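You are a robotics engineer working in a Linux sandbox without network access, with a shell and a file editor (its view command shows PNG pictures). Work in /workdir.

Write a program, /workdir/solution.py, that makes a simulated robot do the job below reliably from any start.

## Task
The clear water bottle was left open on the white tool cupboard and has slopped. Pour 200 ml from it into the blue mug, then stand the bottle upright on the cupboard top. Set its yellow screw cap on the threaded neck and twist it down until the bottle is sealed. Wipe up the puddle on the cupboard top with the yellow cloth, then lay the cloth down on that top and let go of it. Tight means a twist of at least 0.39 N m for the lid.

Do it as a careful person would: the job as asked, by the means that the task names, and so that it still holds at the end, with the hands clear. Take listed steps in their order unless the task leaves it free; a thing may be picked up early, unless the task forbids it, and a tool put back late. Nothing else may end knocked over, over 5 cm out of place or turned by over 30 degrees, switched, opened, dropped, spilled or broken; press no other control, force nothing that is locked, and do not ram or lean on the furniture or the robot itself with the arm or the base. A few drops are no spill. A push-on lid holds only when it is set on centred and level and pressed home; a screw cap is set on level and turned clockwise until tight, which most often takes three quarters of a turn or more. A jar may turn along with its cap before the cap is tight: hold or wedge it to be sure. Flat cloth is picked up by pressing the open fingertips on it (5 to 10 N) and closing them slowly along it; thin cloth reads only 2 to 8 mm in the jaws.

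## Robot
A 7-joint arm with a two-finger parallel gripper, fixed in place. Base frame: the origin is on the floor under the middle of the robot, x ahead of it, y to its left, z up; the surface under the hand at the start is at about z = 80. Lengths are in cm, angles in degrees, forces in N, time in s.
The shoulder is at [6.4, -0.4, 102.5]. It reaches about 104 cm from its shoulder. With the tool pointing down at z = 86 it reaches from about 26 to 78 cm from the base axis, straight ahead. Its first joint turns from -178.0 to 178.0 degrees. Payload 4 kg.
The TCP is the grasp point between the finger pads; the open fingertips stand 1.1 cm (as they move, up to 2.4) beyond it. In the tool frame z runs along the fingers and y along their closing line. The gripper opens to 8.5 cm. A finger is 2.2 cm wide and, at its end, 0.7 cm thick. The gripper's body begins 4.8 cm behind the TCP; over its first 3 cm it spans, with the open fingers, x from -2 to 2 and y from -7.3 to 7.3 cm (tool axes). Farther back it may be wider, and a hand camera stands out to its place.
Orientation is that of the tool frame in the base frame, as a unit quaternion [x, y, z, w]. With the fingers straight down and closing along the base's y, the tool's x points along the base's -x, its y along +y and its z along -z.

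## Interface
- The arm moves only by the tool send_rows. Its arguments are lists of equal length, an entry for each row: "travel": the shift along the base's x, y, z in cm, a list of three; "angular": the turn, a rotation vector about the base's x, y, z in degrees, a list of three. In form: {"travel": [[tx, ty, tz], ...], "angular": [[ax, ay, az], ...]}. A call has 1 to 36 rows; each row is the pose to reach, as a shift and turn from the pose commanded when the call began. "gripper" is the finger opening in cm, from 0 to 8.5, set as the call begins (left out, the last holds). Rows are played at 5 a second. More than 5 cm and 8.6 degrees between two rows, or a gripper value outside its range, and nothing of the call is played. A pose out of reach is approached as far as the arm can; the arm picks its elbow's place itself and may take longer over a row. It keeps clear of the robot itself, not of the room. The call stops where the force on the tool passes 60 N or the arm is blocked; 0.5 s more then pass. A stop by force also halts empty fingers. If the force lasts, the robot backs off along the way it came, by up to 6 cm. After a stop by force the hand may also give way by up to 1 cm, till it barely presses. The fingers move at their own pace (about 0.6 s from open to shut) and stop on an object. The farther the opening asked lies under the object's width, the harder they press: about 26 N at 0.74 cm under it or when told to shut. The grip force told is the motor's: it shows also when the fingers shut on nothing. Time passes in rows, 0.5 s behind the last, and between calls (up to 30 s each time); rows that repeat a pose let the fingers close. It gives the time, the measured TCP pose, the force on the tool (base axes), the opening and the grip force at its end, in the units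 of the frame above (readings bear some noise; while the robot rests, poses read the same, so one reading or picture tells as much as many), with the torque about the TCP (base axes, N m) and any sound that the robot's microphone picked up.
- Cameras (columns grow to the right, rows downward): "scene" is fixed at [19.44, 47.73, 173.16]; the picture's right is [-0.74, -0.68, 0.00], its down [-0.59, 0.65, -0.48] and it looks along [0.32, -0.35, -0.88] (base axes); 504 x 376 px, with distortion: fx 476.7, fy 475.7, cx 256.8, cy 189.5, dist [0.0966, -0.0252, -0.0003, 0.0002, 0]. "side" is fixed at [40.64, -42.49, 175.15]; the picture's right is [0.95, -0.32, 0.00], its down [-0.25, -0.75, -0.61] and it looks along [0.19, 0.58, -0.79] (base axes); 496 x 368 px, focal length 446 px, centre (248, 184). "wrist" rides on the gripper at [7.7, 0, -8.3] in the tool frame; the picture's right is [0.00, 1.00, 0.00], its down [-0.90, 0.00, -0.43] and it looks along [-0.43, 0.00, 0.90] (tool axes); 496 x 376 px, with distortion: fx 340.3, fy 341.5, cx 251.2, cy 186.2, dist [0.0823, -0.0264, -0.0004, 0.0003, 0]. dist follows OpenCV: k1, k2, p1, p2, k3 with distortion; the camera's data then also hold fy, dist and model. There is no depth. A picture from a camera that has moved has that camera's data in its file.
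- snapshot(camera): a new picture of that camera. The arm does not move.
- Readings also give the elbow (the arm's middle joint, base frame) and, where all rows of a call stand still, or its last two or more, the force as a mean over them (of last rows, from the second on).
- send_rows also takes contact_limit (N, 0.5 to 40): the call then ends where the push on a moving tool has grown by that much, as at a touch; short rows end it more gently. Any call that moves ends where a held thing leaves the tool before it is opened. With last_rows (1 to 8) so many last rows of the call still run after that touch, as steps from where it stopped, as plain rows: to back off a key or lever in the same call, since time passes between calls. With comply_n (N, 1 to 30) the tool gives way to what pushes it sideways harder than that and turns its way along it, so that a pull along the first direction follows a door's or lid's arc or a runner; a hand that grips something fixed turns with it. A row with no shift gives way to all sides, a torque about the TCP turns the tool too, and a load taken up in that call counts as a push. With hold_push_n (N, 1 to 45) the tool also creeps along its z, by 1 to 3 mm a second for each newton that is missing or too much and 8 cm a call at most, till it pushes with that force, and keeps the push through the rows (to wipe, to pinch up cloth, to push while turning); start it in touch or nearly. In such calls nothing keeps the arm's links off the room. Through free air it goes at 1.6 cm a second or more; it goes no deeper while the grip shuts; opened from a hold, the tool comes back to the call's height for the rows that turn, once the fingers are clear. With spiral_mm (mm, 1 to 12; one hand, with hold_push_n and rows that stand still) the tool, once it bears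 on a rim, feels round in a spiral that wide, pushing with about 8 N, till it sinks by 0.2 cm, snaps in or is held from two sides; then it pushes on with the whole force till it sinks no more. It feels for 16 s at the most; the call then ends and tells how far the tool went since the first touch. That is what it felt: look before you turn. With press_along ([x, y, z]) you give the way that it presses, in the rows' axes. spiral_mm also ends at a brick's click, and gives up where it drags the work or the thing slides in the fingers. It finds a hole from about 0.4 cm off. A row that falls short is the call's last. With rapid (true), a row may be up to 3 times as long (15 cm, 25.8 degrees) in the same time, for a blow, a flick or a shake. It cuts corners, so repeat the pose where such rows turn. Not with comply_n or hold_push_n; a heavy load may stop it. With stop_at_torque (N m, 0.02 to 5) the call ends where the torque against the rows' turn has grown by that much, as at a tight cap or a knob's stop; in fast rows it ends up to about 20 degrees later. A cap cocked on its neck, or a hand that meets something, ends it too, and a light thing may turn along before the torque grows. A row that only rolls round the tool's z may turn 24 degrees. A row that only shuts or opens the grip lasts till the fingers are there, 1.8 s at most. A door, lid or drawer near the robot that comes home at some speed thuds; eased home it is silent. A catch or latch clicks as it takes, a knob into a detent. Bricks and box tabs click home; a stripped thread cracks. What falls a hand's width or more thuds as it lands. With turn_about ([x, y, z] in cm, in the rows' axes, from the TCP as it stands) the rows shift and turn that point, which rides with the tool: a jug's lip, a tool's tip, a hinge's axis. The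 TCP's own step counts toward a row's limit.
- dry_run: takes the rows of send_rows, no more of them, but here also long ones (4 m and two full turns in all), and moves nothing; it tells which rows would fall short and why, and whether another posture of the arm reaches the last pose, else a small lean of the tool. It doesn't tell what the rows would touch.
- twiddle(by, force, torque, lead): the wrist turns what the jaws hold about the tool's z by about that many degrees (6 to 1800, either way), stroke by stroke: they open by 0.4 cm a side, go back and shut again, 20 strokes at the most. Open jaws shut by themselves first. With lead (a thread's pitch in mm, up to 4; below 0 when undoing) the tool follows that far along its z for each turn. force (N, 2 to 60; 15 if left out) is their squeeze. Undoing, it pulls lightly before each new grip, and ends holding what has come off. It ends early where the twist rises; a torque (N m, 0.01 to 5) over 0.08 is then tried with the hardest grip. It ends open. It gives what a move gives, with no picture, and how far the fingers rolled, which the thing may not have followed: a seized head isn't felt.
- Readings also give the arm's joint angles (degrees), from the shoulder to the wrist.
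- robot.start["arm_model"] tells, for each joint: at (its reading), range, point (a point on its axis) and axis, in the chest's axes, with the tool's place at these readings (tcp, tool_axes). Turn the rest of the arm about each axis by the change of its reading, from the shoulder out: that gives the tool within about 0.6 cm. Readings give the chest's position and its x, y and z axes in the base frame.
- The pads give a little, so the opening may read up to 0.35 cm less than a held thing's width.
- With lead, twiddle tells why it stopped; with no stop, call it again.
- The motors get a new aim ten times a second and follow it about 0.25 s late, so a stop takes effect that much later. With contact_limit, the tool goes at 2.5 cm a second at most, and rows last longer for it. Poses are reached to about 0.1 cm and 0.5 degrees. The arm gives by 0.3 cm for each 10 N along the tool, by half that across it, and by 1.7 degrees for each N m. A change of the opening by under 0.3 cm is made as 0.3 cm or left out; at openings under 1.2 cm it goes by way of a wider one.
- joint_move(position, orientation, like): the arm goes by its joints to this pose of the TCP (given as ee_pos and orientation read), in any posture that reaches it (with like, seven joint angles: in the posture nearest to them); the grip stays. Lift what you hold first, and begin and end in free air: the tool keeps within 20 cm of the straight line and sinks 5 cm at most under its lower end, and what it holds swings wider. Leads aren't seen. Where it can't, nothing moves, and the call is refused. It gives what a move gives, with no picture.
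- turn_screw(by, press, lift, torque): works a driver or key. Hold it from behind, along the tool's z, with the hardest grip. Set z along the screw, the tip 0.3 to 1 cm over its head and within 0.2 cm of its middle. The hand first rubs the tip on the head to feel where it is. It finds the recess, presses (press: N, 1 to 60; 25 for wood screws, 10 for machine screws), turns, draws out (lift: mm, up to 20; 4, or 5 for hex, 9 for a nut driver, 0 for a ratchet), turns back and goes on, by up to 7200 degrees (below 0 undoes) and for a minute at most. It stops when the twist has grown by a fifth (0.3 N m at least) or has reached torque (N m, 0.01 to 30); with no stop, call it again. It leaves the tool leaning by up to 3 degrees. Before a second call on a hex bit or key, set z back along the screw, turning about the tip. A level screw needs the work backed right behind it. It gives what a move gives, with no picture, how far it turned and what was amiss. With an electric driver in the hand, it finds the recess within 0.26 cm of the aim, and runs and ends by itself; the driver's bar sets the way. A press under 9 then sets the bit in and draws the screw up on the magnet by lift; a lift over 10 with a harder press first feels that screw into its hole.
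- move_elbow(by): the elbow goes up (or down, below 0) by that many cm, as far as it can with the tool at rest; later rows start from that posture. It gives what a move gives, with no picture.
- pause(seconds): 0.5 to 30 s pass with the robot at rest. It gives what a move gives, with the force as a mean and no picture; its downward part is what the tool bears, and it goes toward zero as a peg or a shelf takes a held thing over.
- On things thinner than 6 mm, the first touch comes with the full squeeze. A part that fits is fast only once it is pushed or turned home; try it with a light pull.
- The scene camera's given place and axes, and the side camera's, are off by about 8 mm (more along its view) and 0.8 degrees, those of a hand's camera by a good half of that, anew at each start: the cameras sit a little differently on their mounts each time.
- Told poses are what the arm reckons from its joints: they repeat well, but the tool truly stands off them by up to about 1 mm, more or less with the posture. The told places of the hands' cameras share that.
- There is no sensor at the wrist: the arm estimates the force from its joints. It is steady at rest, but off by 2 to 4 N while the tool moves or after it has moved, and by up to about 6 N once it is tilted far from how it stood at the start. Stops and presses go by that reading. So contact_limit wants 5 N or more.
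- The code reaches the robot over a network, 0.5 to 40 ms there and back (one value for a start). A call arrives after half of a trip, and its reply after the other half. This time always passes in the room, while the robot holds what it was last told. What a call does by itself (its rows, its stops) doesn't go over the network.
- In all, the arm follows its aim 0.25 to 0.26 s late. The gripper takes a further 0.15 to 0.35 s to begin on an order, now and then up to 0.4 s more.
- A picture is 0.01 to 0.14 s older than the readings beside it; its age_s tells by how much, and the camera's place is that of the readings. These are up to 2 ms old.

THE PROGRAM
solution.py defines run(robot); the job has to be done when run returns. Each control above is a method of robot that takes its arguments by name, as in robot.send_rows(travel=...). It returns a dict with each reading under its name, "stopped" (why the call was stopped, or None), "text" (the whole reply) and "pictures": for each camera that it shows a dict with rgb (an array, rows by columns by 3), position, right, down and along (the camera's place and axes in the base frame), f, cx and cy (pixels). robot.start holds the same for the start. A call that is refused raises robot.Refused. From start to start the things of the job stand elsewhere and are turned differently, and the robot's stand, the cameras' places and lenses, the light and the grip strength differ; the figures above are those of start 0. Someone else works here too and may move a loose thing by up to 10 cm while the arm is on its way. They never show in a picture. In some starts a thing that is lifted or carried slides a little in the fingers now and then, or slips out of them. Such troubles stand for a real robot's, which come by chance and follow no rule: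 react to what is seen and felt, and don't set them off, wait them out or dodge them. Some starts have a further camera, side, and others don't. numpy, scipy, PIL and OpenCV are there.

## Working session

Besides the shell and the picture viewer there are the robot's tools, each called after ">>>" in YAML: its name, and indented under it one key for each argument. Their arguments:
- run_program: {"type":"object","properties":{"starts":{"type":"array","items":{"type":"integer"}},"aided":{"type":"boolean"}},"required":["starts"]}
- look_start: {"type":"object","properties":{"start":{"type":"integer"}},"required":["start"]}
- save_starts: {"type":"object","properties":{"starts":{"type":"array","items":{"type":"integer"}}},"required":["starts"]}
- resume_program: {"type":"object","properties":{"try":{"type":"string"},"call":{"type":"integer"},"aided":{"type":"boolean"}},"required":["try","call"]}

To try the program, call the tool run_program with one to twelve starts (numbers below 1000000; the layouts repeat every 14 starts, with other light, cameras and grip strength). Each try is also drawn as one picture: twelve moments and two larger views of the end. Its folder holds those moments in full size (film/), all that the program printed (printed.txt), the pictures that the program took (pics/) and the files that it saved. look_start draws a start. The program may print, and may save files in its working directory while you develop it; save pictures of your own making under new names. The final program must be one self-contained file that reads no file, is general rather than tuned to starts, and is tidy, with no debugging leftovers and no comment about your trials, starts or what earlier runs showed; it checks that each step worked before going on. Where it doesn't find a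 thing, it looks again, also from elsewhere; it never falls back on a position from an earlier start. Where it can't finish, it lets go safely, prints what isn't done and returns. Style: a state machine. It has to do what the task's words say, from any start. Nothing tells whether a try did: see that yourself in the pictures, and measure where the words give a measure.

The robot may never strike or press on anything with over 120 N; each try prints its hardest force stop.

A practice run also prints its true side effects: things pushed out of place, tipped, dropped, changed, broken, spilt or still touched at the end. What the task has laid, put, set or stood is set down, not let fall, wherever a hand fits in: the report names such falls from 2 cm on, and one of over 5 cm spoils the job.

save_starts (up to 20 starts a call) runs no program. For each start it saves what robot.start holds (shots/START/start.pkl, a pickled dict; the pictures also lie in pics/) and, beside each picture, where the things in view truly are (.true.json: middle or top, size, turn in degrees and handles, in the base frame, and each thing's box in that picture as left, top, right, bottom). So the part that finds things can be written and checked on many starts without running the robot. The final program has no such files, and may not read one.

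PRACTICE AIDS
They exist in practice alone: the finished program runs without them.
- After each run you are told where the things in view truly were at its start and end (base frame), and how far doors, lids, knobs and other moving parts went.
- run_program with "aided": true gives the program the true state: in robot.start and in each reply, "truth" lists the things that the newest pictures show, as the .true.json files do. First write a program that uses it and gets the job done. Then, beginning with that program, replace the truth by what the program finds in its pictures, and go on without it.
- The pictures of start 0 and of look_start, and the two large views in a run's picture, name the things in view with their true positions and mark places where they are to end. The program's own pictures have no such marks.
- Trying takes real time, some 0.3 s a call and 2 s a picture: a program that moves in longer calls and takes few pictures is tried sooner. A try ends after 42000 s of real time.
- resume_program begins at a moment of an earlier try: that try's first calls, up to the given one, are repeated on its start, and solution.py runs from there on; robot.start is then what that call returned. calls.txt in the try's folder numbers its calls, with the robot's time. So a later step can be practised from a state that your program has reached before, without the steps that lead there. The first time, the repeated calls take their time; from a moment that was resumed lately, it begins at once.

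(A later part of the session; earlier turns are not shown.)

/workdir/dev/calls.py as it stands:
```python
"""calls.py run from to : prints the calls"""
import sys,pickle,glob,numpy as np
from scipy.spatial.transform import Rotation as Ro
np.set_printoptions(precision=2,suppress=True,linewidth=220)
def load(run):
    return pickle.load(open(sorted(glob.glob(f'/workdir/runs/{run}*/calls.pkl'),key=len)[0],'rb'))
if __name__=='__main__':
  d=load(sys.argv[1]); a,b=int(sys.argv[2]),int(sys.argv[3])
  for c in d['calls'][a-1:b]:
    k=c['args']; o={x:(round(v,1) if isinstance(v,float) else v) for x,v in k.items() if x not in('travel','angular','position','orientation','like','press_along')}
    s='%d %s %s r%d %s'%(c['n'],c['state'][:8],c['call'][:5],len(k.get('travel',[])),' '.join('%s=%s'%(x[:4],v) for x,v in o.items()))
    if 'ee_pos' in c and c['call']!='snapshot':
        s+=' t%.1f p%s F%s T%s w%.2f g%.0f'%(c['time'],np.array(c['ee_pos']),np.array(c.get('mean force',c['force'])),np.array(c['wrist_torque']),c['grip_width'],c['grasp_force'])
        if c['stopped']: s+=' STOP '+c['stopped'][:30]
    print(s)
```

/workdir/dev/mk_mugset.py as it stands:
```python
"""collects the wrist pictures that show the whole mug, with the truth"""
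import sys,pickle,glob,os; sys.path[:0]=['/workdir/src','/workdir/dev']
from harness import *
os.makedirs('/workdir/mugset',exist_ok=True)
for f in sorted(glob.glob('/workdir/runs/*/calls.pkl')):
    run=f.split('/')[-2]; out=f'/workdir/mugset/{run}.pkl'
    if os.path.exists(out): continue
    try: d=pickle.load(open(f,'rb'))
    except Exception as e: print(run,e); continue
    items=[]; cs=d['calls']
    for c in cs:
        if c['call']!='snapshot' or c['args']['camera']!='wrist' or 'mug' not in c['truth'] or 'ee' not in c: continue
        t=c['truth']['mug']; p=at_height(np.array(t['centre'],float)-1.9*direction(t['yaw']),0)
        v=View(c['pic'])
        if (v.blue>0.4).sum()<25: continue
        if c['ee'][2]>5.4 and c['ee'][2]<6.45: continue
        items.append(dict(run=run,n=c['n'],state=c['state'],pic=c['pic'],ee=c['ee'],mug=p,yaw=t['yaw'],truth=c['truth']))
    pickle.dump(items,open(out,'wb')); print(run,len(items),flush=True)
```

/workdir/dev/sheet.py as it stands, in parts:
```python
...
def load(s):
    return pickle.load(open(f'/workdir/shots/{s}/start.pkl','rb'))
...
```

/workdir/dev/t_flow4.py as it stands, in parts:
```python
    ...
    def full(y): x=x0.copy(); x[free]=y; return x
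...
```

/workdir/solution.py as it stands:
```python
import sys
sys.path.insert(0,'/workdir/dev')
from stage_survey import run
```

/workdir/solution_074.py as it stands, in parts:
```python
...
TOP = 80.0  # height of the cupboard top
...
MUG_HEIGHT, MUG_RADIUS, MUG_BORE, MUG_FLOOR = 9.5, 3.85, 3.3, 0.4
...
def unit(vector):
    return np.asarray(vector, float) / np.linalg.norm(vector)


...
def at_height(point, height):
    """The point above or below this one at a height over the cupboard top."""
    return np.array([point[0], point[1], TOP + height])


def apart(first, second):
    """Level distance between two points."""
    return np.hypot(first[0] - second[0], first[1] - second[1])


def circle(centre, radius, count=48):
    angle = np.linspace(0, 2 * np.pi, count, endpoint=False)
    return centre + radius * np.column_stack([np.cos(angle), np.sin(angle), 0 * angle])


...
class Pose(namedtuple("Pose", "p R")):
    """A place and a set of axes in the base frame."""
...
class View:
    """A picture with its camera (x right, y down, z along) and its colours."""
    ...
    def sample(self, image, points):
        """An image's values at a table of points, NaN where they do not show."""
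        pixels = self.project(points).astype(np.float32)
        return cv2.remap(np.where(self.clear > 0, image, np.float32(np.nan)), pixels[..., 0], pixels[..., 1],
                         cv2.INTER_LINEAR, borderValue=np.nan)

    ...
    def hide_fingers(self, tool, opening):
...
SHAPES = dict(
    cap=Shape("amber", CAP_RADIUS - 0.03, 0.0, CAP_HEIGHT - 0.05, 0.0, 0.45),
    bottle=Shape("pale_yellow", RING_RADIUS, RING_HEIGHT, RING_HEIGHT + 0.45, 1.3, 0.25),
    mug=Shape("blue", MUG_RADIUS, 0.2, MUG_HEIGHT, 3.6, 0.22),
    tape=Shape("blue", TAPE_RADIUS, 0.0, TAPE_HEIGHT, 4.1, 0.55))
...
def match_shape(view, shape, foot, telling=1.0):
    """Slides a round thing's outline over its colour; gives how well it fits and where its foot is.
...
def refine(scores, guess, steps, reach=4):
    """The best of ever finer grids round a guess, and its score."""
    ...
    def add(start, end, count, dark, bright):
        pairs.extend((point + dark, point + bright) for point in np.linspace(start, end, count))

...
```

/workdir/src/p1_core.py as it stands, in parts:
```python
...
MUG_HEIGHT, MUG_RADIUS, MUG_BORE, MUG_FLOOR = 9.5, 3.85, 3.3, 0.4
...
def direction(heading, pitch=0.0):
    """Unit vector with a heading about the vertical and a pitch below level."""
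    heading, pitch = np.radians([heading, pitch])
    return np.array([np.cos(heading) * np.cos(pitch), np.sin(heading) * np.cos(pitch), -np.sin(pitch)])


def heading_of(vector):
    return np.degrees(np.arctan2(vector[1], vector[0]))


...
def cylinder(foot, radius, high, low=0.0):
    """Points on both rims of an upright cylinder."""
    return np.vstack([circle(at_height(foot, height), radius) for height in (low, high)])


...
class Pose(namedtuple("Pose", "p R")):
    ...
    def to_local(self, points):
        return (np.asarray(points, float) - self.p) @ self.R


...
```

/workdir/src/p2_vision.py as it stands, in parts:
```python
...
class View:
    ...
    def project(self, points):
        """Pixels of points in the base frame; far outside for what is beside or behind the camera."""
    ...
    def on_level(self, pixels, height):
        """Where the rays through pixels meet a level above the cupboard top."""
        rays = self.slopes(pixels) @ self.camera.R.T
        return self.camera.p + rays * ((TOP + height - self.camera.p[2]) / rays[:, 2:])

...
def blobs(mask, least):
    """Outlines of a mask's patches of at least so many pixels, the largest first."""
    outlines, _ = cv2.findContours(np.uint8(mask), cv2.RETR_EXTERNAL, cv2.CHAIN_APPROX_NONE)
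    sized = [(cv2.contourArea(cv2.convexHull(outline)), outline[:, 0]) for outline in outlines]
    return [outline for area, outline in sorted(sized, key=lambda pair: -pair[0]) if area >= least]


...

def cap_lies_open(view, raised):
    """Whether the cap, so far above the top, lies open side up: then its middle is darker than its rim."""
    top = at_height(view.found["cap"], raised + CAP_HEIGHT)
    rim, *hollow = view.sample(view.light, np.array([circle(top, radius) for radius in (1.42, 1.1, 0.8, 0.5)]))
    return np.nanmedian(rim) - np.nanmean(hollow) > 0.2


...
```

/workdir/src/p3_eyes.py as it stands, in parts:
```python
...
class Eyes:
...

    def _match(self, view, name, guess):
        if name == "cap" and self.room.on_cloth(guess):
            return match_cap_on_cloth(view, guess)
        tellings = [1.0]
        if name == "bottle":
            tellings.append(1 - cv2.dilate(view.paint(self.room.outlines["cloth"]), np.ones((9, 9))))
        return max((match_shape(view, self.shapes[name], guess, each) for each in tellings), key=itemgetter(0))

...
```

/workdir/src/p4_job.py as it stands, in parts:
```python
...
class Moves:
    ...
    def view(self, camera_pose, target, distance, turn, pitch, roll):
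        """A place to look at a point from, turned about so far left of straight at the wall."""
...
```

>>> run_program:
  starts: [5000,5001,5002,5003,5004,5005,5006,5007,5008,5009]
  aided: true

```text
start 5000: the program ran to its end; ended at 29 s after 14 calls; force stops 0; side effects: none; picture: runs/076_start5000/film.png
truly, at the start (base frame, cm): water bottle middle [88.0, 18.0, 90.6], turned 70.0 degrees; mug middle [73.5, 34.3, 84.7], turned -71.0 degrees; tool cupboard top top [86.0, 4.0, 80.0], turned -45.0 degrees; microfibre cloth middle [63.7, 15.9, 80.3], its own corners [[80.1, 15.7, 80.5], [64.6, 31.9, 80.3], [48.2, 16.3, 80.4], [63.6, 0.1, 80.3]], 100% lying open
truly, at the end (base frame, cm): water bottle middle [88.0, 18.0, 90.6], turned 70.0 degrees; mug middle [73.5, 34.3, 84.7], turned -71.0 degrees; tool cupboard top top [86.0, 4.0, 80.0], turned -45.0 degrees; microfibre cloth middle [63.7, 15.9, 80.3], its own corners [[80.1, 15.7, 80.5], [64.6, 31.9, 80.3], [48.2, 16.3, 80.4], [63.6, 0.1, 80.3]], 100% lying open; lid middle [79.9, 3.5, 80.6], turned 135.0 degrees; top left parts cabinet drawer middle [93.7, 11.1, 103.4], slid to 0.0 (shut 0.0, open 12.5); middle left parts cabinet drawer middle [93.7, 11.1, 93.7], slid to 0.0 (shut 0.0, open 12.5); bottom left parts cabinet drawer middle [93.7, 11.1, 84.0], slid to 0.0 (shut 0.0, open 12.5)
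truly, parts that move: top left parts cabinet drawer slides from 0 (shut) to 125 (open) mm: 0 at the start, 0 to 0 on the way, 0 at the end; middle left parts cabinet drawer slides from 0 (shut) to 125 (open) mm: 0 at the start, 0 to 0 on the way, 0 at the end; top second parts cabinet drawer slides from 0 (shut) to 125 (open) mm: 0 at the start, 0 to 0 on the way, 0 at the end; middle second parts cabinet drawer slides from 0 (shut) to 125 (open) mm: 0 at the start, 0 to 0 on the way, 0 at the end; bottom left parts cabinet drawer slides from 0 (shut) to 125 (open) mm: 0 at the start, 0 to 0 on the way, 0 at the end; top third parts cabinet drawer slides from 0 (shut) to 125 (open) mm: 0 at the start, 0 to 0 on the way, 0 at the end; bottom second parts cabinet drawer slides from 0 (shut) to 125 (open) mm: 0 at the start, 0 to 0 on the way, 0 at the end; middle third parts cabinet drawer slides from 0 (shut) to 125 (open) mm: 0 at the start, 0 to 0 on the way, 0 at the end
Not done: pour the water, stand the bottle up, seal the bottle, wipe up the puddle, lay the cloth down.
survey #1-10 t=23 cpu=2 | cap 0.06 mug 0.53 bottle 0.12 tape 0.08

start 5001: the program ran to its end; ended at 23 s after 14 calls; force stops 0; side effects: none; picture: runs/076_start5001/film.png
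truly, at the start (base frame, cm): water bottle middle [60.6, 31.2, 90.6], turned -95.0 degrees; mug middle [47.4, 46.4, 84.7], turned -9.0 degrees; tool cupboard top top [61.2, 14.6, 80.0], turned -45.0 degrees; microfibre cloth middle [39.0, 26.5, 80.3], its own corners [[55.3, 26.3, 80.5], [39.9, 42.5, 80.3], [23.4, 26.9, 80.4], [38.9, 10.7, 80.3]], 100% lying open; top left parts cabinet drawer middle [69.0, 21.7, 103.4], slid to 0.0 (shut 0.0, open 12.5)
truly, at the end (base frame, cm): water bottle middle [60.6, 31.2, 90.6], turned -95.0 degrees; mug middle [47.4, 46.4, 84.7], turned -9.0 degrees; tool cupboard top top [61.2, 14.6, 80.0], turned -45.0 degrees; microfibre cloth middle [39.0, 26.5, 80.3], its own corners [[55.3, 26.3, 80.5], [39.9, 42.5, 80.3], [23.4, 26.9, 80.4], [38.9, 10.7, 80.3]], 100% lying open; lid middle [55.2, 14.1, 80.6], turned 135.0 degrees; top left parts cabinet drawer middle [69.0, 21.7, 103.4], slid to 0.0 (shut 0.0, open 12.5); middle left parts cabinet drawer middle [69.0, 21.7, 93.7], slid to 0.0 (shut 0.0, open 12.5); bottom left parts cabinet drawer middle [69.0, 21.7, 84.0], slid to 0.0 (shut 0.0, open 12.5)
truly, parts that move: top left parts cabinet drawer slides from 0 (shut) to 125 (open) mm: 0 at the start, 0 to 0 on the way, 0 at the end; top second parts cabinet drawer slides from 0 (shut) to 125 (open) mm: 0 at the start, 0 to 0 on the way, 0 at the end; middle left parts cabinet drawer slides from 0 (shut) to 125 (open) mm: 0 at the start, 0 to 0 on the way, 0 at the end; middle second parts cabinet drawer slides from 0 (shut) to 125 (open) mm: 0 at the start, 0 to 0 on the way, 0 at the end; top third parts cabinet drawer slides from 0 (shut) to 125 (open) mm: 0 at the start, 0 to 0 on the way, 0 at the end; bottom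 left parts cabinet drawer slides from 0 (shut) to 125 (open) mm: 0 at the start, 0 to 0 on the way, 0 at the end; middle third parts cabinet drawer slides from 0 (shut) to 125 (open) mm: 0 at the start, 0 to 0 on the way, 0 at the end; bottom second parts cabinet drawer slides from 0 (shut) to 125 (open) mm: 0 at the start, 0 to 0 on the way, 0 at the end
Not done: pour the water, stand the bottle up, seal the bottle, wipe up the puddle, lay the cloth down.
survey #1-10 t=16 cpu=2 | cap 0.09 mug 0.52 bottle 0.22 tape 0.14

start 5002: the program ran to its end; ended at 27 s after 16 calls; force stops 0; side effects: none; picture: runs/076_start5002/film.png
truly, at the start (base frame, cm): water bottle middle [57.6, 32.0, 90.6], turned 70.0 degrees; mug middle [44.0, 38.8, 84.7], turned 140.0 degrees; tool cupboard top top [61.2, 7.5, 80.0], turned -45.0 degrees; microfibre cloth middle [39.0, 19.4, 80.3], its own corners [[55.3, 19.2, 80.5], [39.9, 35.4, 80.3], [23.4, 19.9, 80.4], [38.9, 3.7, 80.3]], 100% lying open; top left parts cabinet drawer middle [69.0, 14.6, 103.4], slid to 0.0 (shut 0.0, open 12.5); lid middle [55.2, 7.1, 80.6], turned 135.0 degrees; middle left parts cabinet drawer middle [69.0, 14.6, 93.7], slid to 0.0 (shut 0.0, open 12.5); nut middle [68.2, 12.1, 91.3], turned -110.0 degrees; top second parts cabinet drawer middle [75.9, 7.8, 103.4], slid to 0.0 (shut 0.0, open 12.5); middle second parts cabinet drawer middle [75.9, 7.8, 93.7], slid to 0.0 (shut 0.0, open 12.5)
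truly, at the end (base frame, cm): water bottle middle [57.6, 32.0, 90.6], turned 70.0 degrees; mug middle [44.0, 38.8, 84.7], turned 140.0 degrees; tool cupboard top top [61.2, 7.5, 80.0], turned -45.0 degrees; microfibre cloth middle [39.0, 19.4, 80.3], its own corners [[55.3, 19.2, 80.5], [39.9, 35.4, 80.3], [23.4, 19.9, 80.4], [38.9, 3.7, 80.3]], 100% lying open; top left parts cabinet drawer middle [69.0, 14.6, 103.4], slid to 0.0 (shut 0.0, open 12.5); lid middle [55.2, 7.1, 80.6], turned 135.0 degrees; middle left parts cabinet drawer middle [69.0, 14.6, 93.7], slid to 0.0 (shut 0.0, open 12.5); bottom left parts cabinet drawer middle [69.0, 14.6, 84.0], slid to 0.0 (shut 0.0, open 12.5)
truly, parts that move: top left parts cabinet drawer slides from 0 (shut) to 125 (open) mm: 0 at the start, 0 to 0 on the way, 0 at the end; middle left parts cabinet drawer slides from 0 (shut) to 125 (open) mm: 0 at the start, 0 to 0 on the way, 0 at the end; top second parts cabinet drawer slides from 0 (shut) to 125 (open) mm: 0 at the start, 0 to 0 on the way, 0 at the end; middle second parts cabinet drawer slides from 0 (shut) to 125 (open) mm: 0 at the start, 0 to 0 on the way, 0 at the end; top third parts cabinet drawer slides from 0 (shut) to 125 (open) mm: 0 at the start, 0 to 0 on the way, 0 at the end; bottom left parts cabinet drawer slides from 0 (shut) to 125 (open) mm: 0 at the start, 0 to 0 on the way, 0 at the end; middle third parts cabinet drawer slides from 0 (shut) to 125 (open) mm: 0 at the start, 0 to 0 on the way, 0 at the end; bottom second parts cabinet drawer slides from 0 (shut) to 125 (open) mm: 0 at the start, 0 to 0 on the way, 0 at the end
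Not done: pour the water, stand the bottle up, seal the bottle, wipe up the puddle, lay the cloth down.
survey #1-12 t=23 cpu=3 | cap 0.23 bottle 0.34 mug 5.39 tape 0.38

start 5003: the program ran to its end; ended at 32 s after 17 calls; force stops 0; side effects: none; picture: runs/076_start5003/film.png
truly, at the start (base frame, cm): water bottle middle [59.0, 33.6, 90.6], turned 63.0 degrees; mug middle [51.3, 46.3, 84.7], turned -18.0 degrees; tool cupboard top top [64.8, 11.0, 80.0], turned -45.0 degrees; microfibre cloth middle [42.5, 23.0, 80.3], its own corners [[58.9, 22.7, 80.5], [43.4, 38.9, 80.3], [27.0, 23.4, 80.4], [42.4, 7.2, 80.3]], 100% lying open; top left parts cabinet drawer middle [72.5, 18.2, 103.4], slid to 0.0 (shut 0.0, open 12.5); lid middle [58.7, 10.6, 80.6], turned 135.0 degrees; middle left parts cabinet drawer middle [72.5, 18.2, 93.7], slid to 0.0 (shut 0.0, open 12.5); nut middle [71.7, 15.6, 91.3], turned -110.0 degrees; top second parts cabinet drawer middle [79.4, 11.3, 103.4], slid to 0.0 (shut 0.0, open 12.5); middle second parts cabinet drawer middle [79.4, 11.3, 93.7], slid to 0.0 (shut 0.0, open 12.5); bottom left parts cabinet drawer middle [72.5, 18.2, 84.0], slid to 0.0 (shut 0.0, open 12.5); nut middle [71.7, 15.6, 81.6], turned -110.0 degrees
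truly, at the end (base frame, cm): water bottle middle [59.0, 33.6, 90.6], turned 63.0 degrees; mug middle [51.3, 46.3, 84.7], turned -18.0 degrees; tool cupboard top top [64.8, 11.0, 80.0], turned -45.0 degrees; microfibre cloth middle [42.5, 23.0, 80.3], its own corners [[58.9, 22.7, 80.5], [43.4, 38.9, 80.3], [27.0, 23.4, 80.4], [42.4, 7.2, 80.3]], 100% lying open; top left parts cabinet drawer middle [72.5, 18.2, 103.4], slid to 0.0 (shut 0.0, open 12.5); lid middle [58.7, 10.6, 80.6], turned 135.0 degrees; middle left parts cabinet drawer middle [72.5, 18.2, 93.7], slid to 0.0 (shut 0.0, open 12.5)
truly, parts that move: top left parts cabinet drawer slides from 0 (shut) to 125 (open) mm: 0 at the start, 0 to 0 on the way, 0 at the end; middle left parts cabinet drawer slides from 0 (shut) to 125 (open) mm: 0 at the start, 0 to 0 on the way, 0 at the end; top second parts cabinet drawer slides from 0 (shut) to 125 (open) mm: 0 at the start, 0 to 0 on the way, 0 at the end; middle second parts cabinet drawer slides from 0 (shut) to 125 (open) mm: 0 at the start, 0 to 0 on the way, 0 at the end; bottom left parts cabinet drawer slides from 0 (shut) to 125 (open) mm: 0 at the start, 0 to 0 on the way, 0 at the end; top third parts cabinet drawer slides from 0 (shut) to 125 (open) mm: 0 at the start, 0 to 0 on the way, 0 at the end; middle third parts cabinet drawer slides from 0 (shut) to 125 (open) mm: 0 at the start, 0 to 0 on the way, 0 at the end; bottom second parts cabinet drawer slides from 0 (shut) to 125 (open) mm: 0 at the start, 0 to 0 on the way, 0 at the end
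Not done: pour the water, stand the bottle up, seal the bottle, wipe up the puddle, lay the cloth down.
survey #1-13 t=23 cpu=3 | cap 0.15 mug 0.22 bottle 0.11 tape 0.07

start 5004: the program ran to its end; ended at 32 s after 16 calls; force stops 0; side effects: none; picture: runs/076_start5004/film.png
truly, at the start (base frame, cm): water bottle middle [61.9, 21.5, 90.6], turned 62.0 degrees; mug middle [53.3, 30.9, 84.7], turned -69.0 degrees; tool cupboard top top [64.8, 4.0, 80.0], turned -45.0 degrees; microfibre cloth middle [42.5, 15.9, 80.3], its own corners [[58.9, 15.7, 80.5], [43.4, 31.9, 80.3], [27.0, 16.3, 80.4], [42.4, 0.1, 80.3]], 100% lying open; lid middle [58.7, 3.5, 80.6], turned 135.0 degrees; top left parts cabinet drawer middle [72.5, 11.1, 103.4], slid to 0.0 (shut 0.0, open 12.5); top second parts cabinet drawer middle [79.4, 4.2, 103.4], slid to 0.0 (shut 0.0, open 12.5); masking tape middle [72.8, -19.1, 81.2], turned 135.0 degrees; middle left parts cabinet drawer middle [72.5, 11.1, 93.7], slid to 0.0 (shut 0.0, open 12.5)
truly, at the end (base frame, cm): water bottle middle [61.9, 21.5, 90.6], turned 62.0 degrees; mug middle [53.3, 30.9, 84.7], turned -69.0 degrees; tool cupboard top top [64.8, 4.0, 80.0], turned -45.0 degrees; microfibre cloth middle [42.5, 15.9, 80.3], its own corners [[58.9, 15.7, 80.5], [43.4, 31.9, 80.3], [27.0, 16.3, 80.4], [42.4, 0.1, 80.3]], 100% lying open; lid middle [58.7, 3.5, 80.6], turned 135.0 degrees; top left parts cabinet drawer middle [72.5, 11.1, 103.4], slid to 0.0 (shut 0.0, open 12.5); middle left parts cabinet drawer middle [72.5, 11.1, 93.7], slid to 0.0 (shut 0.0, open 12.5)
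truly, parts that move: top left parts cabinet drawer slides from 0 (shut) to 125 (open) mm: 0 at the start, 0 to 0 on the way, 0 at the end; top second parts cabinet drawer slides from 0 (shut) to 125 (open) mm: 0 at the start, 0 to 0 on the way, 0 at the end; middle left parts cabinet drawer slides from 0 (shut) to 125 (open) mm: 0 at the start, 0 to 0 on the way, 0 at the end; middle second parts cabinet drawer slides from 0 (shut) to 125 (open) mm: 0 at the start, 0 to 0 on the way, 0 at the end; bottom left parts cabinet drawer slides from 0 (shut) to 125 (open) mm: 0 at the start, 0 to 0 on the way, 0 at the end; top third parts cabinet drawer slides from 0 (shut) to 125 (open) mm: 0 at the start, 0 to 0 on the way, 0 at the end; bottom second parts cabinet drawer slides from 0 (shut) to 125 (open) mm: 0 at the start, 0 to 0 on the way, 0 at the end; middle third parts cabinet drawer slides from 0 (shut) to 125 (open) mm: 0 at the start, 0 to 0 on the way, 0 at the end
Not done: pour the water, stand the bottle up, seal the bottle, wipe up the puddle, lay the cloth down.
survey #1-11 t=20 cpu=2 | cap 0.06 bottle 0.27 mug 0.67

start 5005: the program ran to its end; ended at 27 s after 14 calls; force stops 0; side effects: none; picture: runs/076_start5005/film.png
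truly, at the start (base frame, cm): water bottle middle [63.5, 32.7, 90.6], turned -74.0 degrees; mug middle [47.7, 44.2, 84.7], turned 158.0 degrees; tool cupboard top top [61.2, 14.6, 80.0], turned -45.0 degrees; microfibre cloth middle [39.0, 26.5, 80.3], its own corners [[55.3, 26.3, 80.5], [39.9, 42.5, 80.3], [23.4, 26.9, 80.4], [38.9, 10.7, 80.3]], 100% lying open; top left parts cabinet drawer middle [69.0, 21.7, 103.4], slid to 0.0 (shut 0.0, open 12.5); lid middle [55.2, 14.1, 80.6], turned 135.0 degrees; top second parts cabinet drawer middle [75.9, 14.8, 103.4], slid to 0.0 (shut 0.0, open 12.5); masking tape middle [69.3, -8.5, 81.2], turned 135.0 degrees; middle left parts cabinet drawer middle [69.0, 21.7, 93.7], slid to 0.0 (shut 0.0, open 12.5); middle second parts cabinet drawer middle [75.9, 14.8, 93.7], slid to 0.0 (shut 0.0, open 12.5); top third parts cabinet drawer middle [82.7, 8.0, 103.4], slid to 0.0 (shut 0.0, open 12.5)
truly, at the end (base frame, cm): water bottle middle [63.5, 32.7, 90.6], turned -74.0 degrees; mug middle [47.7, 44.2, 84.7], turned 158.0 degrees; tool cupboard top top [61.2, 14.6, 80.0], turned -45.0 degrees; microfibre cloth middle [39.0, 26.5, 80.3], its own corners [[55.3, 26.3, 80.5], [39.9, 42.5, 80.3], [23.4, 26.9, 80.4], [38.9, 10.7, 80.3]], 100% lying open; lid middle [55.2, 14.1, 80.6], turned 135.0 degrees; top left parts cabinet drawer middle [69.0, 21.7, 103.4], slid to 0.0 (shut 0.0, open 12.5); middle left parts cabinet drawer middle [69.0, 21.7, 93.7], slid to 0.0 (shut 0.0, open 12.5); bottom left parts cabinet drawer middle [69.0, 21.7, 84.0], slid to 0.0 (shut 0.0, open 12.5)
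truly, parts that move: top left parts cabinet drawer slides from 0 (shut) to 125 (open) mm: 0 at the start, 0 to 0 on the way, 0 at the end; top second parts cabinet drawer slides from 0 (shut) to 125 (open) mm: 0 at the start, 0 to 0 on the way, 0 at the end; middle left parts cabinet drawer slides from 0 (shut) to 125 (open) mm: 0 at the start, 0 to 0 on the way, 0 at the end; middle second parts cabinet drawer slides from 0 (shut) to 125 (open) mm: 0 at the start, 0 to 0 on the way, 0 at the end; top third parts cabinet drawer slides from 0 (shut) to 125 (open) mm: 0 at the start, 0 to 0 on the way, 0 at the end; bottom left parts cabinet drawer slides from 0 (shut) to 125 (open) mm: 0 at the start, 0 to 0 on the way, 0 at the end; middle third parts cabinet drawer slides from 0 (shut) to 125 (open) mm: 0 at the start, 0 to 0 on the way, 0 at the end; bottom second parts cabinet drawer slides from 0 (shut) to 125 (open) mm: 0 at the start, 0 to 0 on the way, 0 at the end
Not done: pour the water, stand the bottle up, seal the bottle, wipe up the puddle, lay the cloth down.
survey #1-10 t=20 cpu=2 | cap 0.11 bottle 0.09 mug 0.38 tape 0.05

start 5006: the program ran to its end; ended at 28 s after 16 calls; force stops 0; side effects: none; picture: runs/076_start5006/film.png
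truly, at the start (base frame, cm): water bottle middle [53.9, 62.9, 90.6], turned 49.0 degrees; mug middle [29.5, 62.6, 84.7], turned 140.0 degrees; tool cupboard top top [63.0, 48.6, 80.0], turned 0.0 degrees; microfibre cloth middle [38.8, 41.3, 80.3], its own corners [[50.6, 52.7, 80.5], [28.2, 53.2, 80.3], [27.5, 30.6, 80.4], [49.9, 30.1, 80.3]], 100% lying open
truly, at the end (base frame, cm): water bottle middle [53.9, 62.9, 90.6], turned 49.0 degrees; mug middle [29.5, 62.6, 84.7], turned 140.0 degrees; tool cupboard top top [63.0, 48.6, 80.0], turned 0.0 degrees; microfibre cloth middle [38.8, 41.3, 80.3], its own corners [[50.6, 52.7, 80.5], [28.2, 53.2, 80.3], [27.5, 30.6, 80.4], [49.9, 30.1, 80.3]], 100% lying open
truly, parts that move: top left parts cabinet drawer slides from 0 (shut) to 125 (open) mm: 0 at the start, 0 to 0 on the way, 0 at the end; middle left parts cabinet drawer slides from 0 (shut) to 125 (open) mm: 0 at the start, 0 to 0 on the way, 0 at the end; top second parts cabinet drawer slides from 0 (shut) to 125 (open) mm: 0 at the start, 0 to 0 on the way, 0 at the end; middle second parts cabinet drawer slides from 0 (shut) to 125 (open) mm: 0 at the start, 0 to 0 on the way, 0 at the end; bottom left parts cabinet drawer slides from 0 (shut) to 125 (open) mm: 0 at the start, 0 to 0 on the way, 0 at the end; top third parts cabinet drawer slides from 0 (shut) to 125 (open) mm: 0 at the start, 0 to 0 on the way, 0 at the end; bottom second parts cabinet drawer slides from 0 (shut) to 125 (open) mm: 0 at the start, 0 to 0 on the way, 0 at the end; middle third parts cabinet drawer slides from 0 (shut) to 125 (open) mm: 0 at the start, 0 to 0 on the way, 0 at the end
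Not done: pour the water, stand the bottle up, seal the bottle, wipe up the puddle, lay the cloth down.
survey #1-10 t=15 cpu=2 | cap 0.07 mug 0.23 bottle 0.07 tape 0.09
   ! 14 joint_move refused: it found no way there; nothing moved [103.  23.   0. 121. -91. -49.  44.]

start 5007: the program ran to its end; ended at 31 s after 17 calls; force stops 0; side effects: none; picture: runs/076_start5007/film.png
truly, at the start (base frame, cm): water bottle middle [68.8, 23.1, 90.6], turned 165.0 degrees; mug middle [55.4, 35.4, 84.7], turned 131.0 degrees; tool cupboard top top [68.3, 7.5, 80.0], turned -45.0 degrees; microfibre cloth middle [46.0, 19.4, 80.3], its own corners [[62.4, 19.2, 80.5], [46.9, 35.4, 80.3], [30.5, 19.9, 80.4], [46.0, 3.7, 80.3]], 100% lying open
truly, at the end (base frame, cm): water bottle middle [68.8, 23.1, 90.6], turned 165.0 degrees; mug middle [55.4, 35.4, 84.7], turned 131.0 degrees; tool cupboard top top [68.3, 7.5, 80.0], turned -45.0 degrees; microfibre cloth middle [46.0, 19.4, 80.3], its own corners [[62.4, 19.2, 80.5], [46.9, 35.4, 80.3], [30.5, 19.9, 80.4], [46.0, 3.7, 80.3]], 100% lying open; lid middle [62.2, 7.1, 80.6], turned 135.0 degrees; top left parts cabinet drawer middle [76.1, 14.6, 103.4], slid to 0.0 (shut 0.0, open 12.5); middle left parts cabinet drawer middle [76.1, 14.6, 93.7], slid to 0.0 (shut 0.0, open 12.5); nut middle [75.2, 12.1, 91.3], turned -110.0 degrees; bottom left parts cabinet drawer middle [76.1, 14.6, 84.0], slid to 0.0 (shut 0.0, open 12.5); nut middle [75.2, 12.1, 81.6], turned -110.0 degrees
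truly, parts that move: top left parts cabinet drawer slides from 0 (shut) to 125 (open) mm: 0 at the start, 0 to 0 on the way, 0 at the end; middle left parts cabinet drawer slides from 0 (shut) to 125 (open) mm: 0 at the start, 0 to 0 on the way, 0 at the end; top second parts cabinet drawer slides from 0 (shut) to 125 (open) mm: 0 at the start, 0 to 0 on the way, 0 at the end; middle second parts cabinet drawer slides from 0 (shut) to 125 (open) mm: 0 at the start, 0 to 0 on the way, 0 at the end; bottom left parts cabinet drawer slides from 0 (shut) to 125 (open) mm: 0 at the start, 0 to 0 on the way, 0 at the end; top third parts cabinet drawer slides from 0 (shut) to 125 (open) mm: 0 at the start, 0 to 0 on the way, 0 at the end; bottom second parts cabinet drawer slides from 0 (shut) to 125 (open) mm: 0 at the start, 0 to 0 on the way, 0 at the end; middle third parts cabinet drawer slides from 0 (shut) to 125 (open) mm: 0 at the start, 0 to 0 on the way, 0 at the end
Not done: pour the water, stand the bottle up, seal the bottle, wipe up the puddle, lay the cloth down.
survey #1-13 t=22 cpu=3 | cap 0.03 mug 0.23 bottle 0.10 tape 0.12

start 5008: the program ran to its end; ended at 35 s after 21 calls; force stops 0; side effects: none; picture: runs/076_start5008/film.png
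truly, at the start (base frame, cm): water bottle middle [61.9, 24.9, 90.6], turned 119.0 degrees; mug middle [49.4, 40.4, 84.7], turned -30.0 degrees; tool cupboard top top [61.2, 7.5, 80.0], turned -45.0 degrees; microfibre cloth middle [39.0, 19.4, 80.3], its own corners [[55.3, 19.2, 80.5], [39.9, 35.4, 80.3], [23.4, 19.9, 80.4], [38.9, 3.7, 80.3]], 100% lying open
truly, at the end (base frame, cm): water bottle middle [61.9, 24.9, 90.6], turned 119.0 degrees; mug middle [49.4, 40.4, 84.7], turned -30.0 degrees; tool cupboard top top [61.2, 7.5, 80.0], turned -45.0 degrees; microfibre cloth middle [39.0, 19.4, 80.3], its own corners [[55.3, 19.2, 80.5], [39.9, 35.4, 80.3], [23.4, 19.9, 80.4], [38.9, 3.7, 80.3]], 100% lying open; top left parts cabinet drawer middle [69.0, 14.6, 103.4], slid to 0.0 (shut 0.0, open 12.5); lid middle [55.2, 7.1, 80.6], turned 135.0 degrees; middle left parts cabinet drawer middle [69.0, 14.6, 93.7], slid to 0.0 (shut 0.0, open 12.5); nut middle [68.2, 12.1, 91.3], turned -110.0 degrees; bottom left parts cabinet drawer middle [69.0, 14.6, 84.0], slid to 0.0 (shut 0.0, open 12.5)
truly, parts that move: top left parts cabinet drawer slides from 0 (shut) to 125 (open) mm: 0 at the start, 0 to 0 on the way, 0 at the end; top second parts cabinet drawer slides from 0 (shut) to 125 (open) mm: 0 at the start, 0 to 0 on the way, 0 at the end; middle left parts cabinet drawer slides from 0 (shut) to 125 (open) mm: 0 at the start, 0 to 0 on the way, 0 at the end; middle second parts cabinet drawer slides from 0 (shut) to 125 (open) mm: 0 at the start, 0 to 0 on the way, 0 at the end; top third parts cabinet drawer slides from 0 (shut) to 125 (open) mm: 0 at the start, 0 to 0 on the way, 0 at the end; bottom left parts cabinet drawer slides from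 0 (shut) to 125 (open) mm: 0 at the start, 0 to 0 on the way, 0 at the end; middle third parts cabinet drawer slides from 0 (shut) to 125 (open) mm: 0 at the start, 0 to 0 on the way, 0 at the end; bottom second parts cabinet drawer slides from 0 (shut) to 125 (open) mm: 0 at the start, 0 to 0 on the way, 0 at the end
Not done: pour the water, stand the bottle up, seal the bottle, wipe up the puddle, lay the cloth down.
survey #1-17 t=29 cpu=3 | cap 0.17 mug 0.27 bottle 0.05 tape 0.08

start 5009: the program ran to its end; ended at 27 s after 17 calls; force stops 0; side effects: none; picture: runs/076_start5009/film.png
truly, at the start (base frame, cm): water bottle middle [58.9, 29.6, 90.6], turned 167.0 degrees; mug middle [45.4, 40.3, 84.7], turned -76.0 degrees; tool cupboard top top [61.2, 7.5, 80.0], turned -45.0 degrees; microfibre cloth middle [39.0, 19.4, 80.3], its own corners [[55.3, 19.2, 80.5], [39.9, 35.4, 80.3], [23.4, 19.9, 80.4], [38.9, 3.7, 80.3]], 100% lying open; top left parts cabinet drawer middle [69.0, 14.6, 103.4], slid to 0.0 (shut 0.0, open 12.5)
truly, at the end (base frame, cm): water bottle middle [58.9, 29.6, 90.6], turned 167.0 degrees; mug middle [45.4, 40.3, 84.7], turned -76.0 degrees; tool cupboard top top [61.2, 7.5, 80.0], turned -45.0 degrees; microfibre cloth middle [39.0, 19.4, 80.3], its own corners [[55.3, 19.2, 80.5], [39.9, 35.4, 80.3], [23.4, 19.9, 80.4], [38.9, 3.7, 80.3]], 100% lying open
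truly, parts that move: top left parts cabinet drawer slides from 0 (shut) to 125 (open) mm: 0 at the start, 0 to 0 on the way, 0 at the end; top second parts cabinet drawer slides from 0 (shut) to 125 (open) mm: 0 at the start, 0 to 0 on the way, 0 at the end; middle left parts cabinet drawer slides from 0 (shut) to 125 (open) mm: 0 at the start, 0 to 0 on the way, 0 at the end; middle second parts cabinet drawer slides from 0 (shut) to 125 (open) mm: 0 at the start, 0 to 0 on the way, 0 at the end; top third parts cabinet drawer slides from 0 (shut) to 125 (open) mm: 0 at the start, 0 to 0 on the way, 0 at the end; bottom left parts cabinet drawer slides from 0 (shut) to 125 (open) mm: 0 at the start, 0 to 0 on the way, 0 at the end; middle third parts cabinet drawer slides from 0 (shut) to 125 (open) mm: 0 at the start, 0 to 0 on the way, 0 at the end
Not done: pour the water, stand the bottle up, seal the bottle, wipe up the puddle, lay the cloth down.
survey #1-12 t=19 cpu=2 | cap 0.16 mug 0.27 bottle 0.15 tape 0.29
```

```bash
cd /workdir && cp solution_074.py solution.py; cd dev; pgrep -f mk_mugset; python3 mk_mugset.py | tr '\n' ' '; echo; awk '{s+=$2} END {print s}' /tmp/mk.log; cat > t_rim.py <<'EOF'
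import sys,pickle,glob,time; sys.path[:0]=['/workdir/src','/workdir/dev']
from harness import *
def items(pat='*'):
    seen=set()
    for f in sorted(glob.glob(f'/workdir/mugset/{pat}.pkl')):
        for it in pickle.load(open(f,'rb')):
            key=(it['run'].split('_')[1],*np.round(np.array(it['pic']['position'])/3),*np.round(np.array(it['pic']['along'])*8))
            if key in seen: continue
            seen.add(key)
            v=View(it['pic']); p,q,w=it['ee']; v.hide_fingers(Pose(np.array(p),Rotation.from_quat(q).as_matrix()),w); yield it,v
def rimscore(v,img,places,radii=(3.15,3.7)):
    rims=np.column_stack([places,np.full(len(places),TOP+MUG_HEIGHT)])
    inner,rim=(v.sample(img,rims[:,None]+circle(np.zeros(3),r)) for r in radii)
    return np.nansum(np.tanh((rim-inner)/0.12),axis=1)/48
if __name__=='__main__':
    prof=[];far=[];R=np.arange(2.6,4.8,0.1);out=[]
    for it,v in items():
        vis=np.isfinite(v.sample(v.light,circle(at_height(it['mug'],9.5),4.2)[None])).mean()
        if vis<1: continue
        img=cv2.GaussianBlur(np.log(v.rgb[...,2]/v.rgb[...,0]),(0,0),0.8)
        pl,sc=refine(lambda p:rimscore(v,img,p),it['mug'][:2],(0.3,0.08,0.03),4)
        c=at_height(pl,9.5); s=np.array([v.sample(img,circle(c,r)[None])[0] for r in R])
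        d=circle(np.zeros(3),1)@unit((c-v.camera.p)*[1,1,0])
        prof.append(np.nanmean(s[:,d<-0.5],1)); far.append(np.nanmedian(s[:,d>0.3],1))
        fit,f=match_shape(v,SHAPES['mug'],at_height(pl,0))
        out.append((sc,apart(pl,it['mug']),fit,apart(f,pl),apart(f,it['mug']),np.linalg.norm(c-v.camera.p)))
    out=np.array(out); print(len(out)); print(R)
    for q in(2,50,98): print('near',np.nanpercentile(prof,q,axis=0))
    for q in(2,50,98): print('far',np.nanpercentile(far,q,axis=0))
    print('rim score, err, oldfit, old-new, old err, dist'); print(np.percentile(out,[0,1,5,25,50,75,95,99,100],axis=0))
EOF
time python3 t_rim.py 2>&1 | grep -v Warn
```

```text
076_start5000 6 076_start5001 6 076_start5002 7 076_start5003 7 076_start5004 6 076_start5005 6 076_start5006 6 076_start5007 7 076_start5008 9 076_start5009 7 
945
260
[2.6 2.7 2.8 2.9 3.  3.1 3.2 3.3 3.4 3.5 3.6 3.7 3.8 3.9 4.  4.1 4.2 4.3 4.4 4.5 4.6 4.7]
near [-0.11 -0.11 -0.11 -0.11 -0.11 -0.11 -0.11 -0.11 -0.1  -0.09 -0.02  0.09  0.22  0.34  0.32  0.27  0.24  0.21  0.19  0.17  0.16  0.14]
near [-0.   -0.   -0.   -0.    0.01  0.02  0.03  0.04  0.03  0.05  0.14  0.3   0.5   0.59  0.61  0.62  0.6   0.58  0.55  0.52  0.49  0.47]
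near [0.08 0.14 0.23 0.36 0.52 0.67 0.81 0.93 1.01 1.08 1.12 1.13 1.1  1.06 1.02 1.   0.99 0.98 0.96 0.95 0.93 0.91]
far [-0.07 -0.07 -0.07 -0.07 -0.07 -0.07 -0.06 -0.06 -0.06 -0.06 -0.05 -0.04 -0.04 -0.04 -0.03 -0.04 -0.04 -0.04 -0.04 -0.03 -0.03 -0.04]
far [-0.03 -0.03 -0.03 -0.03 -0.03 -0.03 -0.03 -0.02 -0.02 -0.01 -0.    0.01  0.03  0.03  0.02  0.02  0.01  0.01  0.01  0.01  0.01  0.01]
far [0.02 0.01 0.01 0.01 0.01 0.01 0.01 0.02 0.02 0.03 0.05 0.1  0.12 0.13 0.1  0.07 0.07 0.08 0.09 0.07 0.07 0.06]
rim score, err, oldfit, old-new, old err, dist
[[ 0.44  0.03  0.    0.01  0.04 15.66]
 [ 0.45  0.08  0.    0.02  0.08 21.24]
 [ 0.48  0.16  0.17  0.06  0.14 21.49]
 [ 0.56  0.3   0.4   0.17  0.29 22.04]
 [ 0.64  0.47  0.55  0.31  0.45 31.86]
 [ 0.74  0.69  0.66  0.6   0.64 48.1 ]
 [ 0.86  1.08  0.74  0.97  1.12 54.77]
 [ 0.89  1.26  0.77  3.34  3.02 60.92]
 [ 0.92  1.4   0.81  4.55  4.86 69.8 ]]
real	0m30.387s
user	0m30.226s
sys	0m0.310s
```

```bash
cd /workdir/dev; cat > t_rim2.py <<'EOF'
from t_rim import *
import warnings; warnings.simplefilter('ignore')
def cues(v,imgs,places):
    blue,light,soft=imgs
    feet=np.column_stack([places,np.full(len(places),TOP)])[:,None]
    face=heading_of(v.camera.p-feet.mean(0)[0])
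    def ring(img,r,h,span,mid=0,n=13):
        return v.sample(img,feet+np.array([r*direction(face+mid+a) for a in np.linspace(-span,span,n)])+h*UP)
    m=lambda x: np.nan_to_num(x).mean(1)
    near=m(np.tanh((ring(blue,4.05,9.5,70)-ring(blue,3.4,9.5,70))/0.4))
    foot=m(np.tanh((ring(blue,3.5,0.3,70)-ring(blue,4.15,0.3,70))/0.4))
    lip=m(np.tanh((ring(light,3.5,9.5,173,n=25)-ring(light,3.0,9.5,173,n=25))/0.15))
    lip2=m(np.tanh((ring(light,3.5,9.5,173,n=25)-ring(light,3.9,9.5,173,n=25))/0.15))
    mouth=m(ring(soft,3.1,9.5,173,n=25))
    wall=(m(ring(soft,3.8,3,60))+m(ring(soft,3.8,6.5,60)))/2
    return np.array([near,foot,lip,lip2,mouth,wall])
def images(v):
    b=cv2.GaussianBlur(np.log(v.rgb[...,2]/v.rgb[...,0]),(0,0),0.8)
    return b,cv2.GaussianBlur(v.light,(0,0),0.8),np.clip((b-0.2)/0.25,0,1)
if __name__=='__main__':
    g=np.array(list(product(np.arange(-9,9.1,0.25),repeat=2))); data=[]
    for it,v in items():
        if np.isnan(v.sample(v.light,cylinder(it['mug'],4.2,9.5)[None])).any(): continue
        data.append((it['run'],it['n'],cues(v,images(v),it['mug'][:2]+g).astype(np.float16)))
    d=np.hypot(*g.T); print(len(data))
    for w in ([1,1,0,0,0,0],[1,1,0,0,-1,0],[1,1,0,0,-1,1],[1,1,1,0,0,0],[1,1,0,1,0,0],[1,1,1,1,0,0],[1,1,1,1,-1,1],[0,0,0,0,-1,1],[0,0,1,1,0,1],[1,0,1,1,0,1],[0,0,0,1,-1,1],[0,0,1,1,-1,1]):
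        w=np.array(w); s=np.array([w@c.astype(float) for _,_,c in data])/np.maximum(w,0).sum()
        true=s[:,d<1.5].max(1); false=s[:,d>2.5].max(1)
        print(w,'true',np.percentile(true,[0,1,5,50]),'false',np.percentile(false,[50,95,100]),'margin',np.percentile(true-false,[0,1,5]),'err',np.percentile(d[s.argmax(1)],[50,95,100]),data[true.argmin()][:2])
EOF
time python3 t_rim2.py
```

```text
253
[1 1 0 0 0 0] true [0.51 0.56 0.63 0.79] false [0.29 0.36 0.4 ] margin [0.2  0.24 0.33] err [0.35 1.03 1.6 ] ('052_start49', 150)
[ 1  1  0  0 -1  0] true [0.51 0.56 0.63 0.79] false [0.27 0.36 0.39] margin [0.2  0.25 0.33] err [0.35 1.03 1.6 ] ('052_start49', 150)
[ 1  1  0  0 -1  1] true [0.45 0.5  0.65 0.83] false [0.35 0.46 0.57] margin [0.2  0.25 0.32] err [0.35 1.   1.6 ] ('052_start49', 150)
[1 1 1 0 0 0] true [0.59 0.59 0.66 0.76] false [0.27 0.36 0.45] margin [0.25 0.29 0.34] err [0.5  1.03 1.6 ] ('073_start2009', 101)
[1 1 0 1 0 0] true [0.32 0.34 0.41 0.55] false [0.23 0.29 0.34] margin [0.06 0.11 0.16] err [0.5  1.03 1.27] ('039_start6', 76)
[1 1 1 1 0 0] true [0.44 0.46 0.5  0.6 ] false [0.18 0.24 0.28] margin [0.22 0.24 0.28] err [0.5  1.03 1.25] ('052_start55', 102)
[ 1  1  1  1 -1  1] true [0.43 0.47 0.54 0.66] false [0.23 0.28 0.35] margin [0.23 0.26 0.31] err [0.5  1.03 1.25] ('073_start2009', 155)
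[ 0  0  0  0 -1  1] true [0.41 0.49 0.78 0.98] false [0.54 0.88 1.  ] margin [-0.02 -0.    0.11] err [0.79 1.47 2.57] ('052_start49', 150)
[0 0 1 1 0 1] true [0.39 0.42 0.5  0.63] false [0.26 0.33 0.36] margin [0.16 0.18 0.24] err [0.5  1.03 1.6 ] ('073_start2009', 101)
[1 0 1 1 0 1] true [0.41 0.48 0.54 0.67] false [0.23 0.28 0.32] margin [0.09 0.23 0.31] err [0.5 1.  1.6] ('073_start2009', 155)
[ 0  0  0  1 -1  1] true [0.24 0.29 0.39 0.56] false [0.31 0.45 0.62] margin [-0.    0.01  0.07] err [0.56 1.3  2.57] ('073_start2009', 101)
[ 0  0  1  1 -1  1] true [0.39 0.42 0.5  0.63] false [0.24 0.31 0.35] margin [0.17 0.19 0.25] err [0.5  1.03 1.6 ] ('073_start2009', 101)
real	0m46.507s
user	0m43.188s
sys	0m4.008s
```

```bash
cd /workdir && cp -r src src_bak8 && python3 - <<'EOF'
import sys; sys.path.insert(0,'dev'); from ed import *
sub('src/p2_vision.py','''def cap_lies_open(view, raised):''','''def match_mug(view, foot):
    """The mug's wall is a blue band between the near sides of its rim and its foot; gives fit and foot.

    Both arcs have to show, as the handle is often bluer than the wall."""
    blueness = cv2.GaussianBlur(np.log(view.rgb[..., 2] / view.rgb[..., 0]), (0, 0), 0.8)
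    near_side = np.array([direction(heading_of(view.camera.p - foot) + turn) for turn in range(-72, 73, 6)])

    def arcs(places):
        for height, radii in ((MUG_HEIGHT, (0.2, -0.45)), (0.3, (-0.35, 0.3))):
            middles = np.column_stack([places, np.full(len(places), TOP + height)])[:, None]
            wall, beside = (view.sample(blueness, middles + (MUG_RADIUS + more) * near_side) for more in radii)
            yield np.nansum(np.tanh((wall - beside) / 0.4), axis=1) / len(near_side)

    place, _ = refine(lambda places: sum(arcs(places)), foot[:2], (0.35, 0.025), 20)
    return min(arcs(place[None]))[0], at_height(place, 0)


def cap_lies_open(view, raised):''')
sub('src/p3_eyes.py','''    def _match(self, view, name, guess):
''','''    def _match(self, view, name, guess):
        if name == "mug":
            return match_mug(view, guess)
''')
EOF
cd dev; cat > t_rim3.py <<'EOF'
from t_rim import *
import warnings; warnings.simplefilter('ignore')
T=[];F=[];tt=[]
for it,v in items():
    whole=np.isfinite(v.sample(v.light,cylinder(it['mug'],4.2,9.5)[None])).all()
    gs=[]
    for o in blobs(v.blue*v.clear>0.4,25)[:8]:
        g=v.on_level((o.min(0)+o.max(0))/2,4.85)[0]; w=np.ptp(o,axis=0).max()*v.camera.to_local(g)[2]/v.lens[0,0]
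        top=it['truth'].get('tool cupboard top')
        if 0.6<w/7.7<2.2 and apart(g,it['mug'])<90: gs.append(g)
    t0=time.time(); ms=[match_mug(v,g) for g in gs]; known=match_mug(v,it['mug']); tt.append((time.time()-t0)/(len(gs)+1))
    good=[f for f,p in ms if apart(p,it['mug'])<1.7]
    if whole: T.append((max(good,default=0),known[0],it['run'],it['n']))
    for f,p in ms+[known]:
        if apart(p,it['mug'])>=1.7: F.append((f,apart(p,it['mug']),it['run'],it['n'],whole))
print(len(T),len(F),np.mean(tt))
for t in sorted(T)[:22]: print('true %.2f known %.2f %s %d'%t)
for t in sorted(F)[-10:]: print('false %.2f off %.1f %s %d %s'%t)
EOF
time python3 t_rim3.py
```

```text
253 291 0.020705430991350453
true 0.00 known 0.52 052_start49 102
true 0.49 known 0.49 039_start6 138
true 0.50 known 0.47 075_start3014 8
true 0.50 known 0.49 039_start6 108
true 0.51 known 0.51 073_start2009 101
true 0.51 known 0.51 052_start55 102
true 0.51 known 0.49 076_start5002 10
true 0.52 known 0.51 073_start2009 155
true 0.52 known 0.52 052_start55 59
true 0.53 known 0.50 076_start5005 12
true 0.53 known 0.53 052_start49 150
true 0.53 known 0.50 076_start5002 8
true 0.53 known 0.52 039_start6 76
true 0.54 known 0.53 030_start0 141
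true 0.54 known 0.54 042_start20 93
true 0.54 known 0.56 073_start2009 50
true 0.54 known 0.54 052_start49 48
true 0.55 known 0.54 042_start20 87
true 0.55 known 0.54 035_start4 84
true 0.55 known 0.54 039_start6 106
true 0.56 known 0.52 075_start3014 6
true 0.57 known 0.54 076_start5002 6
false 0.20 off 57.0 031_start1 4 False
false 0.21 off 62.0 028_start0 11 False
false 0.24 off 58.0 042_start22 171 False
false 0.43 off 54.7 073_start2009 191 False
false 0.45 off 53.8 052_start49 176 False
false 0.53 off 1.8 028_start6 17 False
false 0.56 off 1.7 028_start6 17 False
false 0.69 off 60.9 056_start1034 166 False
false 0.84 off 1.8 028_start6 11 False
false 0.84 off 1.8 028_start6 11 False
real	0m52.468s
user	0m52.416s
sys	0m0.344s
```

```bash
cd /workdir/dev; cat > t_rim4.py <<'EOF'
from t_rim import *
from calls import load
ims=[]
for run,n in (('073_start2009',191),('052_start49',176),('056_start1034',166),('028_start6',11),('052_start49',102),('039_start6',138)):
    it=[i for i in pickle.load(open(f'/workdir/mugset/{run}.pkl','rb')) if i['n']==n][0]
    v=View(it['pic']); im=np.ascontiguousarray(np.asarray(it['pic']['rgb'])[...,::-1])
    for o in blobs(v.blue*v.clear>0.4,25)[:3]:
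        g=v.on_level((o.min(0)+o.max(0))/2,4.85)[0]; w=np.ptp(o,axis=0).max()*v.camera.to_local(g)[2]/v.lens[0,0]
        f,p=match_mug(v,g); print(run,n,'w %.1f fit %.2f tape fit %.2f'%(w,f,match_shape(v,SHAPES['tape'],v.on_level((o.min(0)+o.max(0))/2,1.25)[0])[0]))
        if f>0.3:
            for h in(0.3,9.5): cv2.polylines(im,[np.int32(v.project(circle(at_height(p,h),3.85)))],True,(0,0,255),1)
    ims.append(cv2.resize(im,(400,300)))
for run,n in (('075_start3010',28),('073_start0',None),('073_start4',None)):
    d=load(run)
    if n is None: n=[c['n'] for c in d['calls'] if c['state']=='pour' and c['call']=='snapshot' and c['args']['camera']=='scene'][0]-1
    ims.append(cv2.resize(np.asarray(d['calls'][n-1]['pic']['rgb'])[...,::-1],(400,300)))
cv2.imwrite('/workdir/view/a.png',np.vstack([np.hstack(ims[i:i+3]) for i in range(0,len(ims),3)]))
EOF
python3 t_rim4.py
```

```text
073_start2009 191 w 10.6 fit 0.43 tape fit 0.86
052_start49 176 w 10.4 fit 0.45 tape fit 0.77
056_start1034 166 w 10.6 fit 0.69 tape fit 0.90
028_start6 11 w 12.1 fit 0.00 tape fit 0.88
028_start6 11 w 13.7 fit 0.84 tape fit 0.00
052_start49 102 w 3.1 fit 0.45 tape fit 0.00
052_start49 102 w 2.8 fit 0.48 tape fit 0.06
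052_start49 102 w 2.4 fit 0.50 tape fit 0.01
039_start6 138 w 8.1 fit 0.49 tape fit 0.14
```

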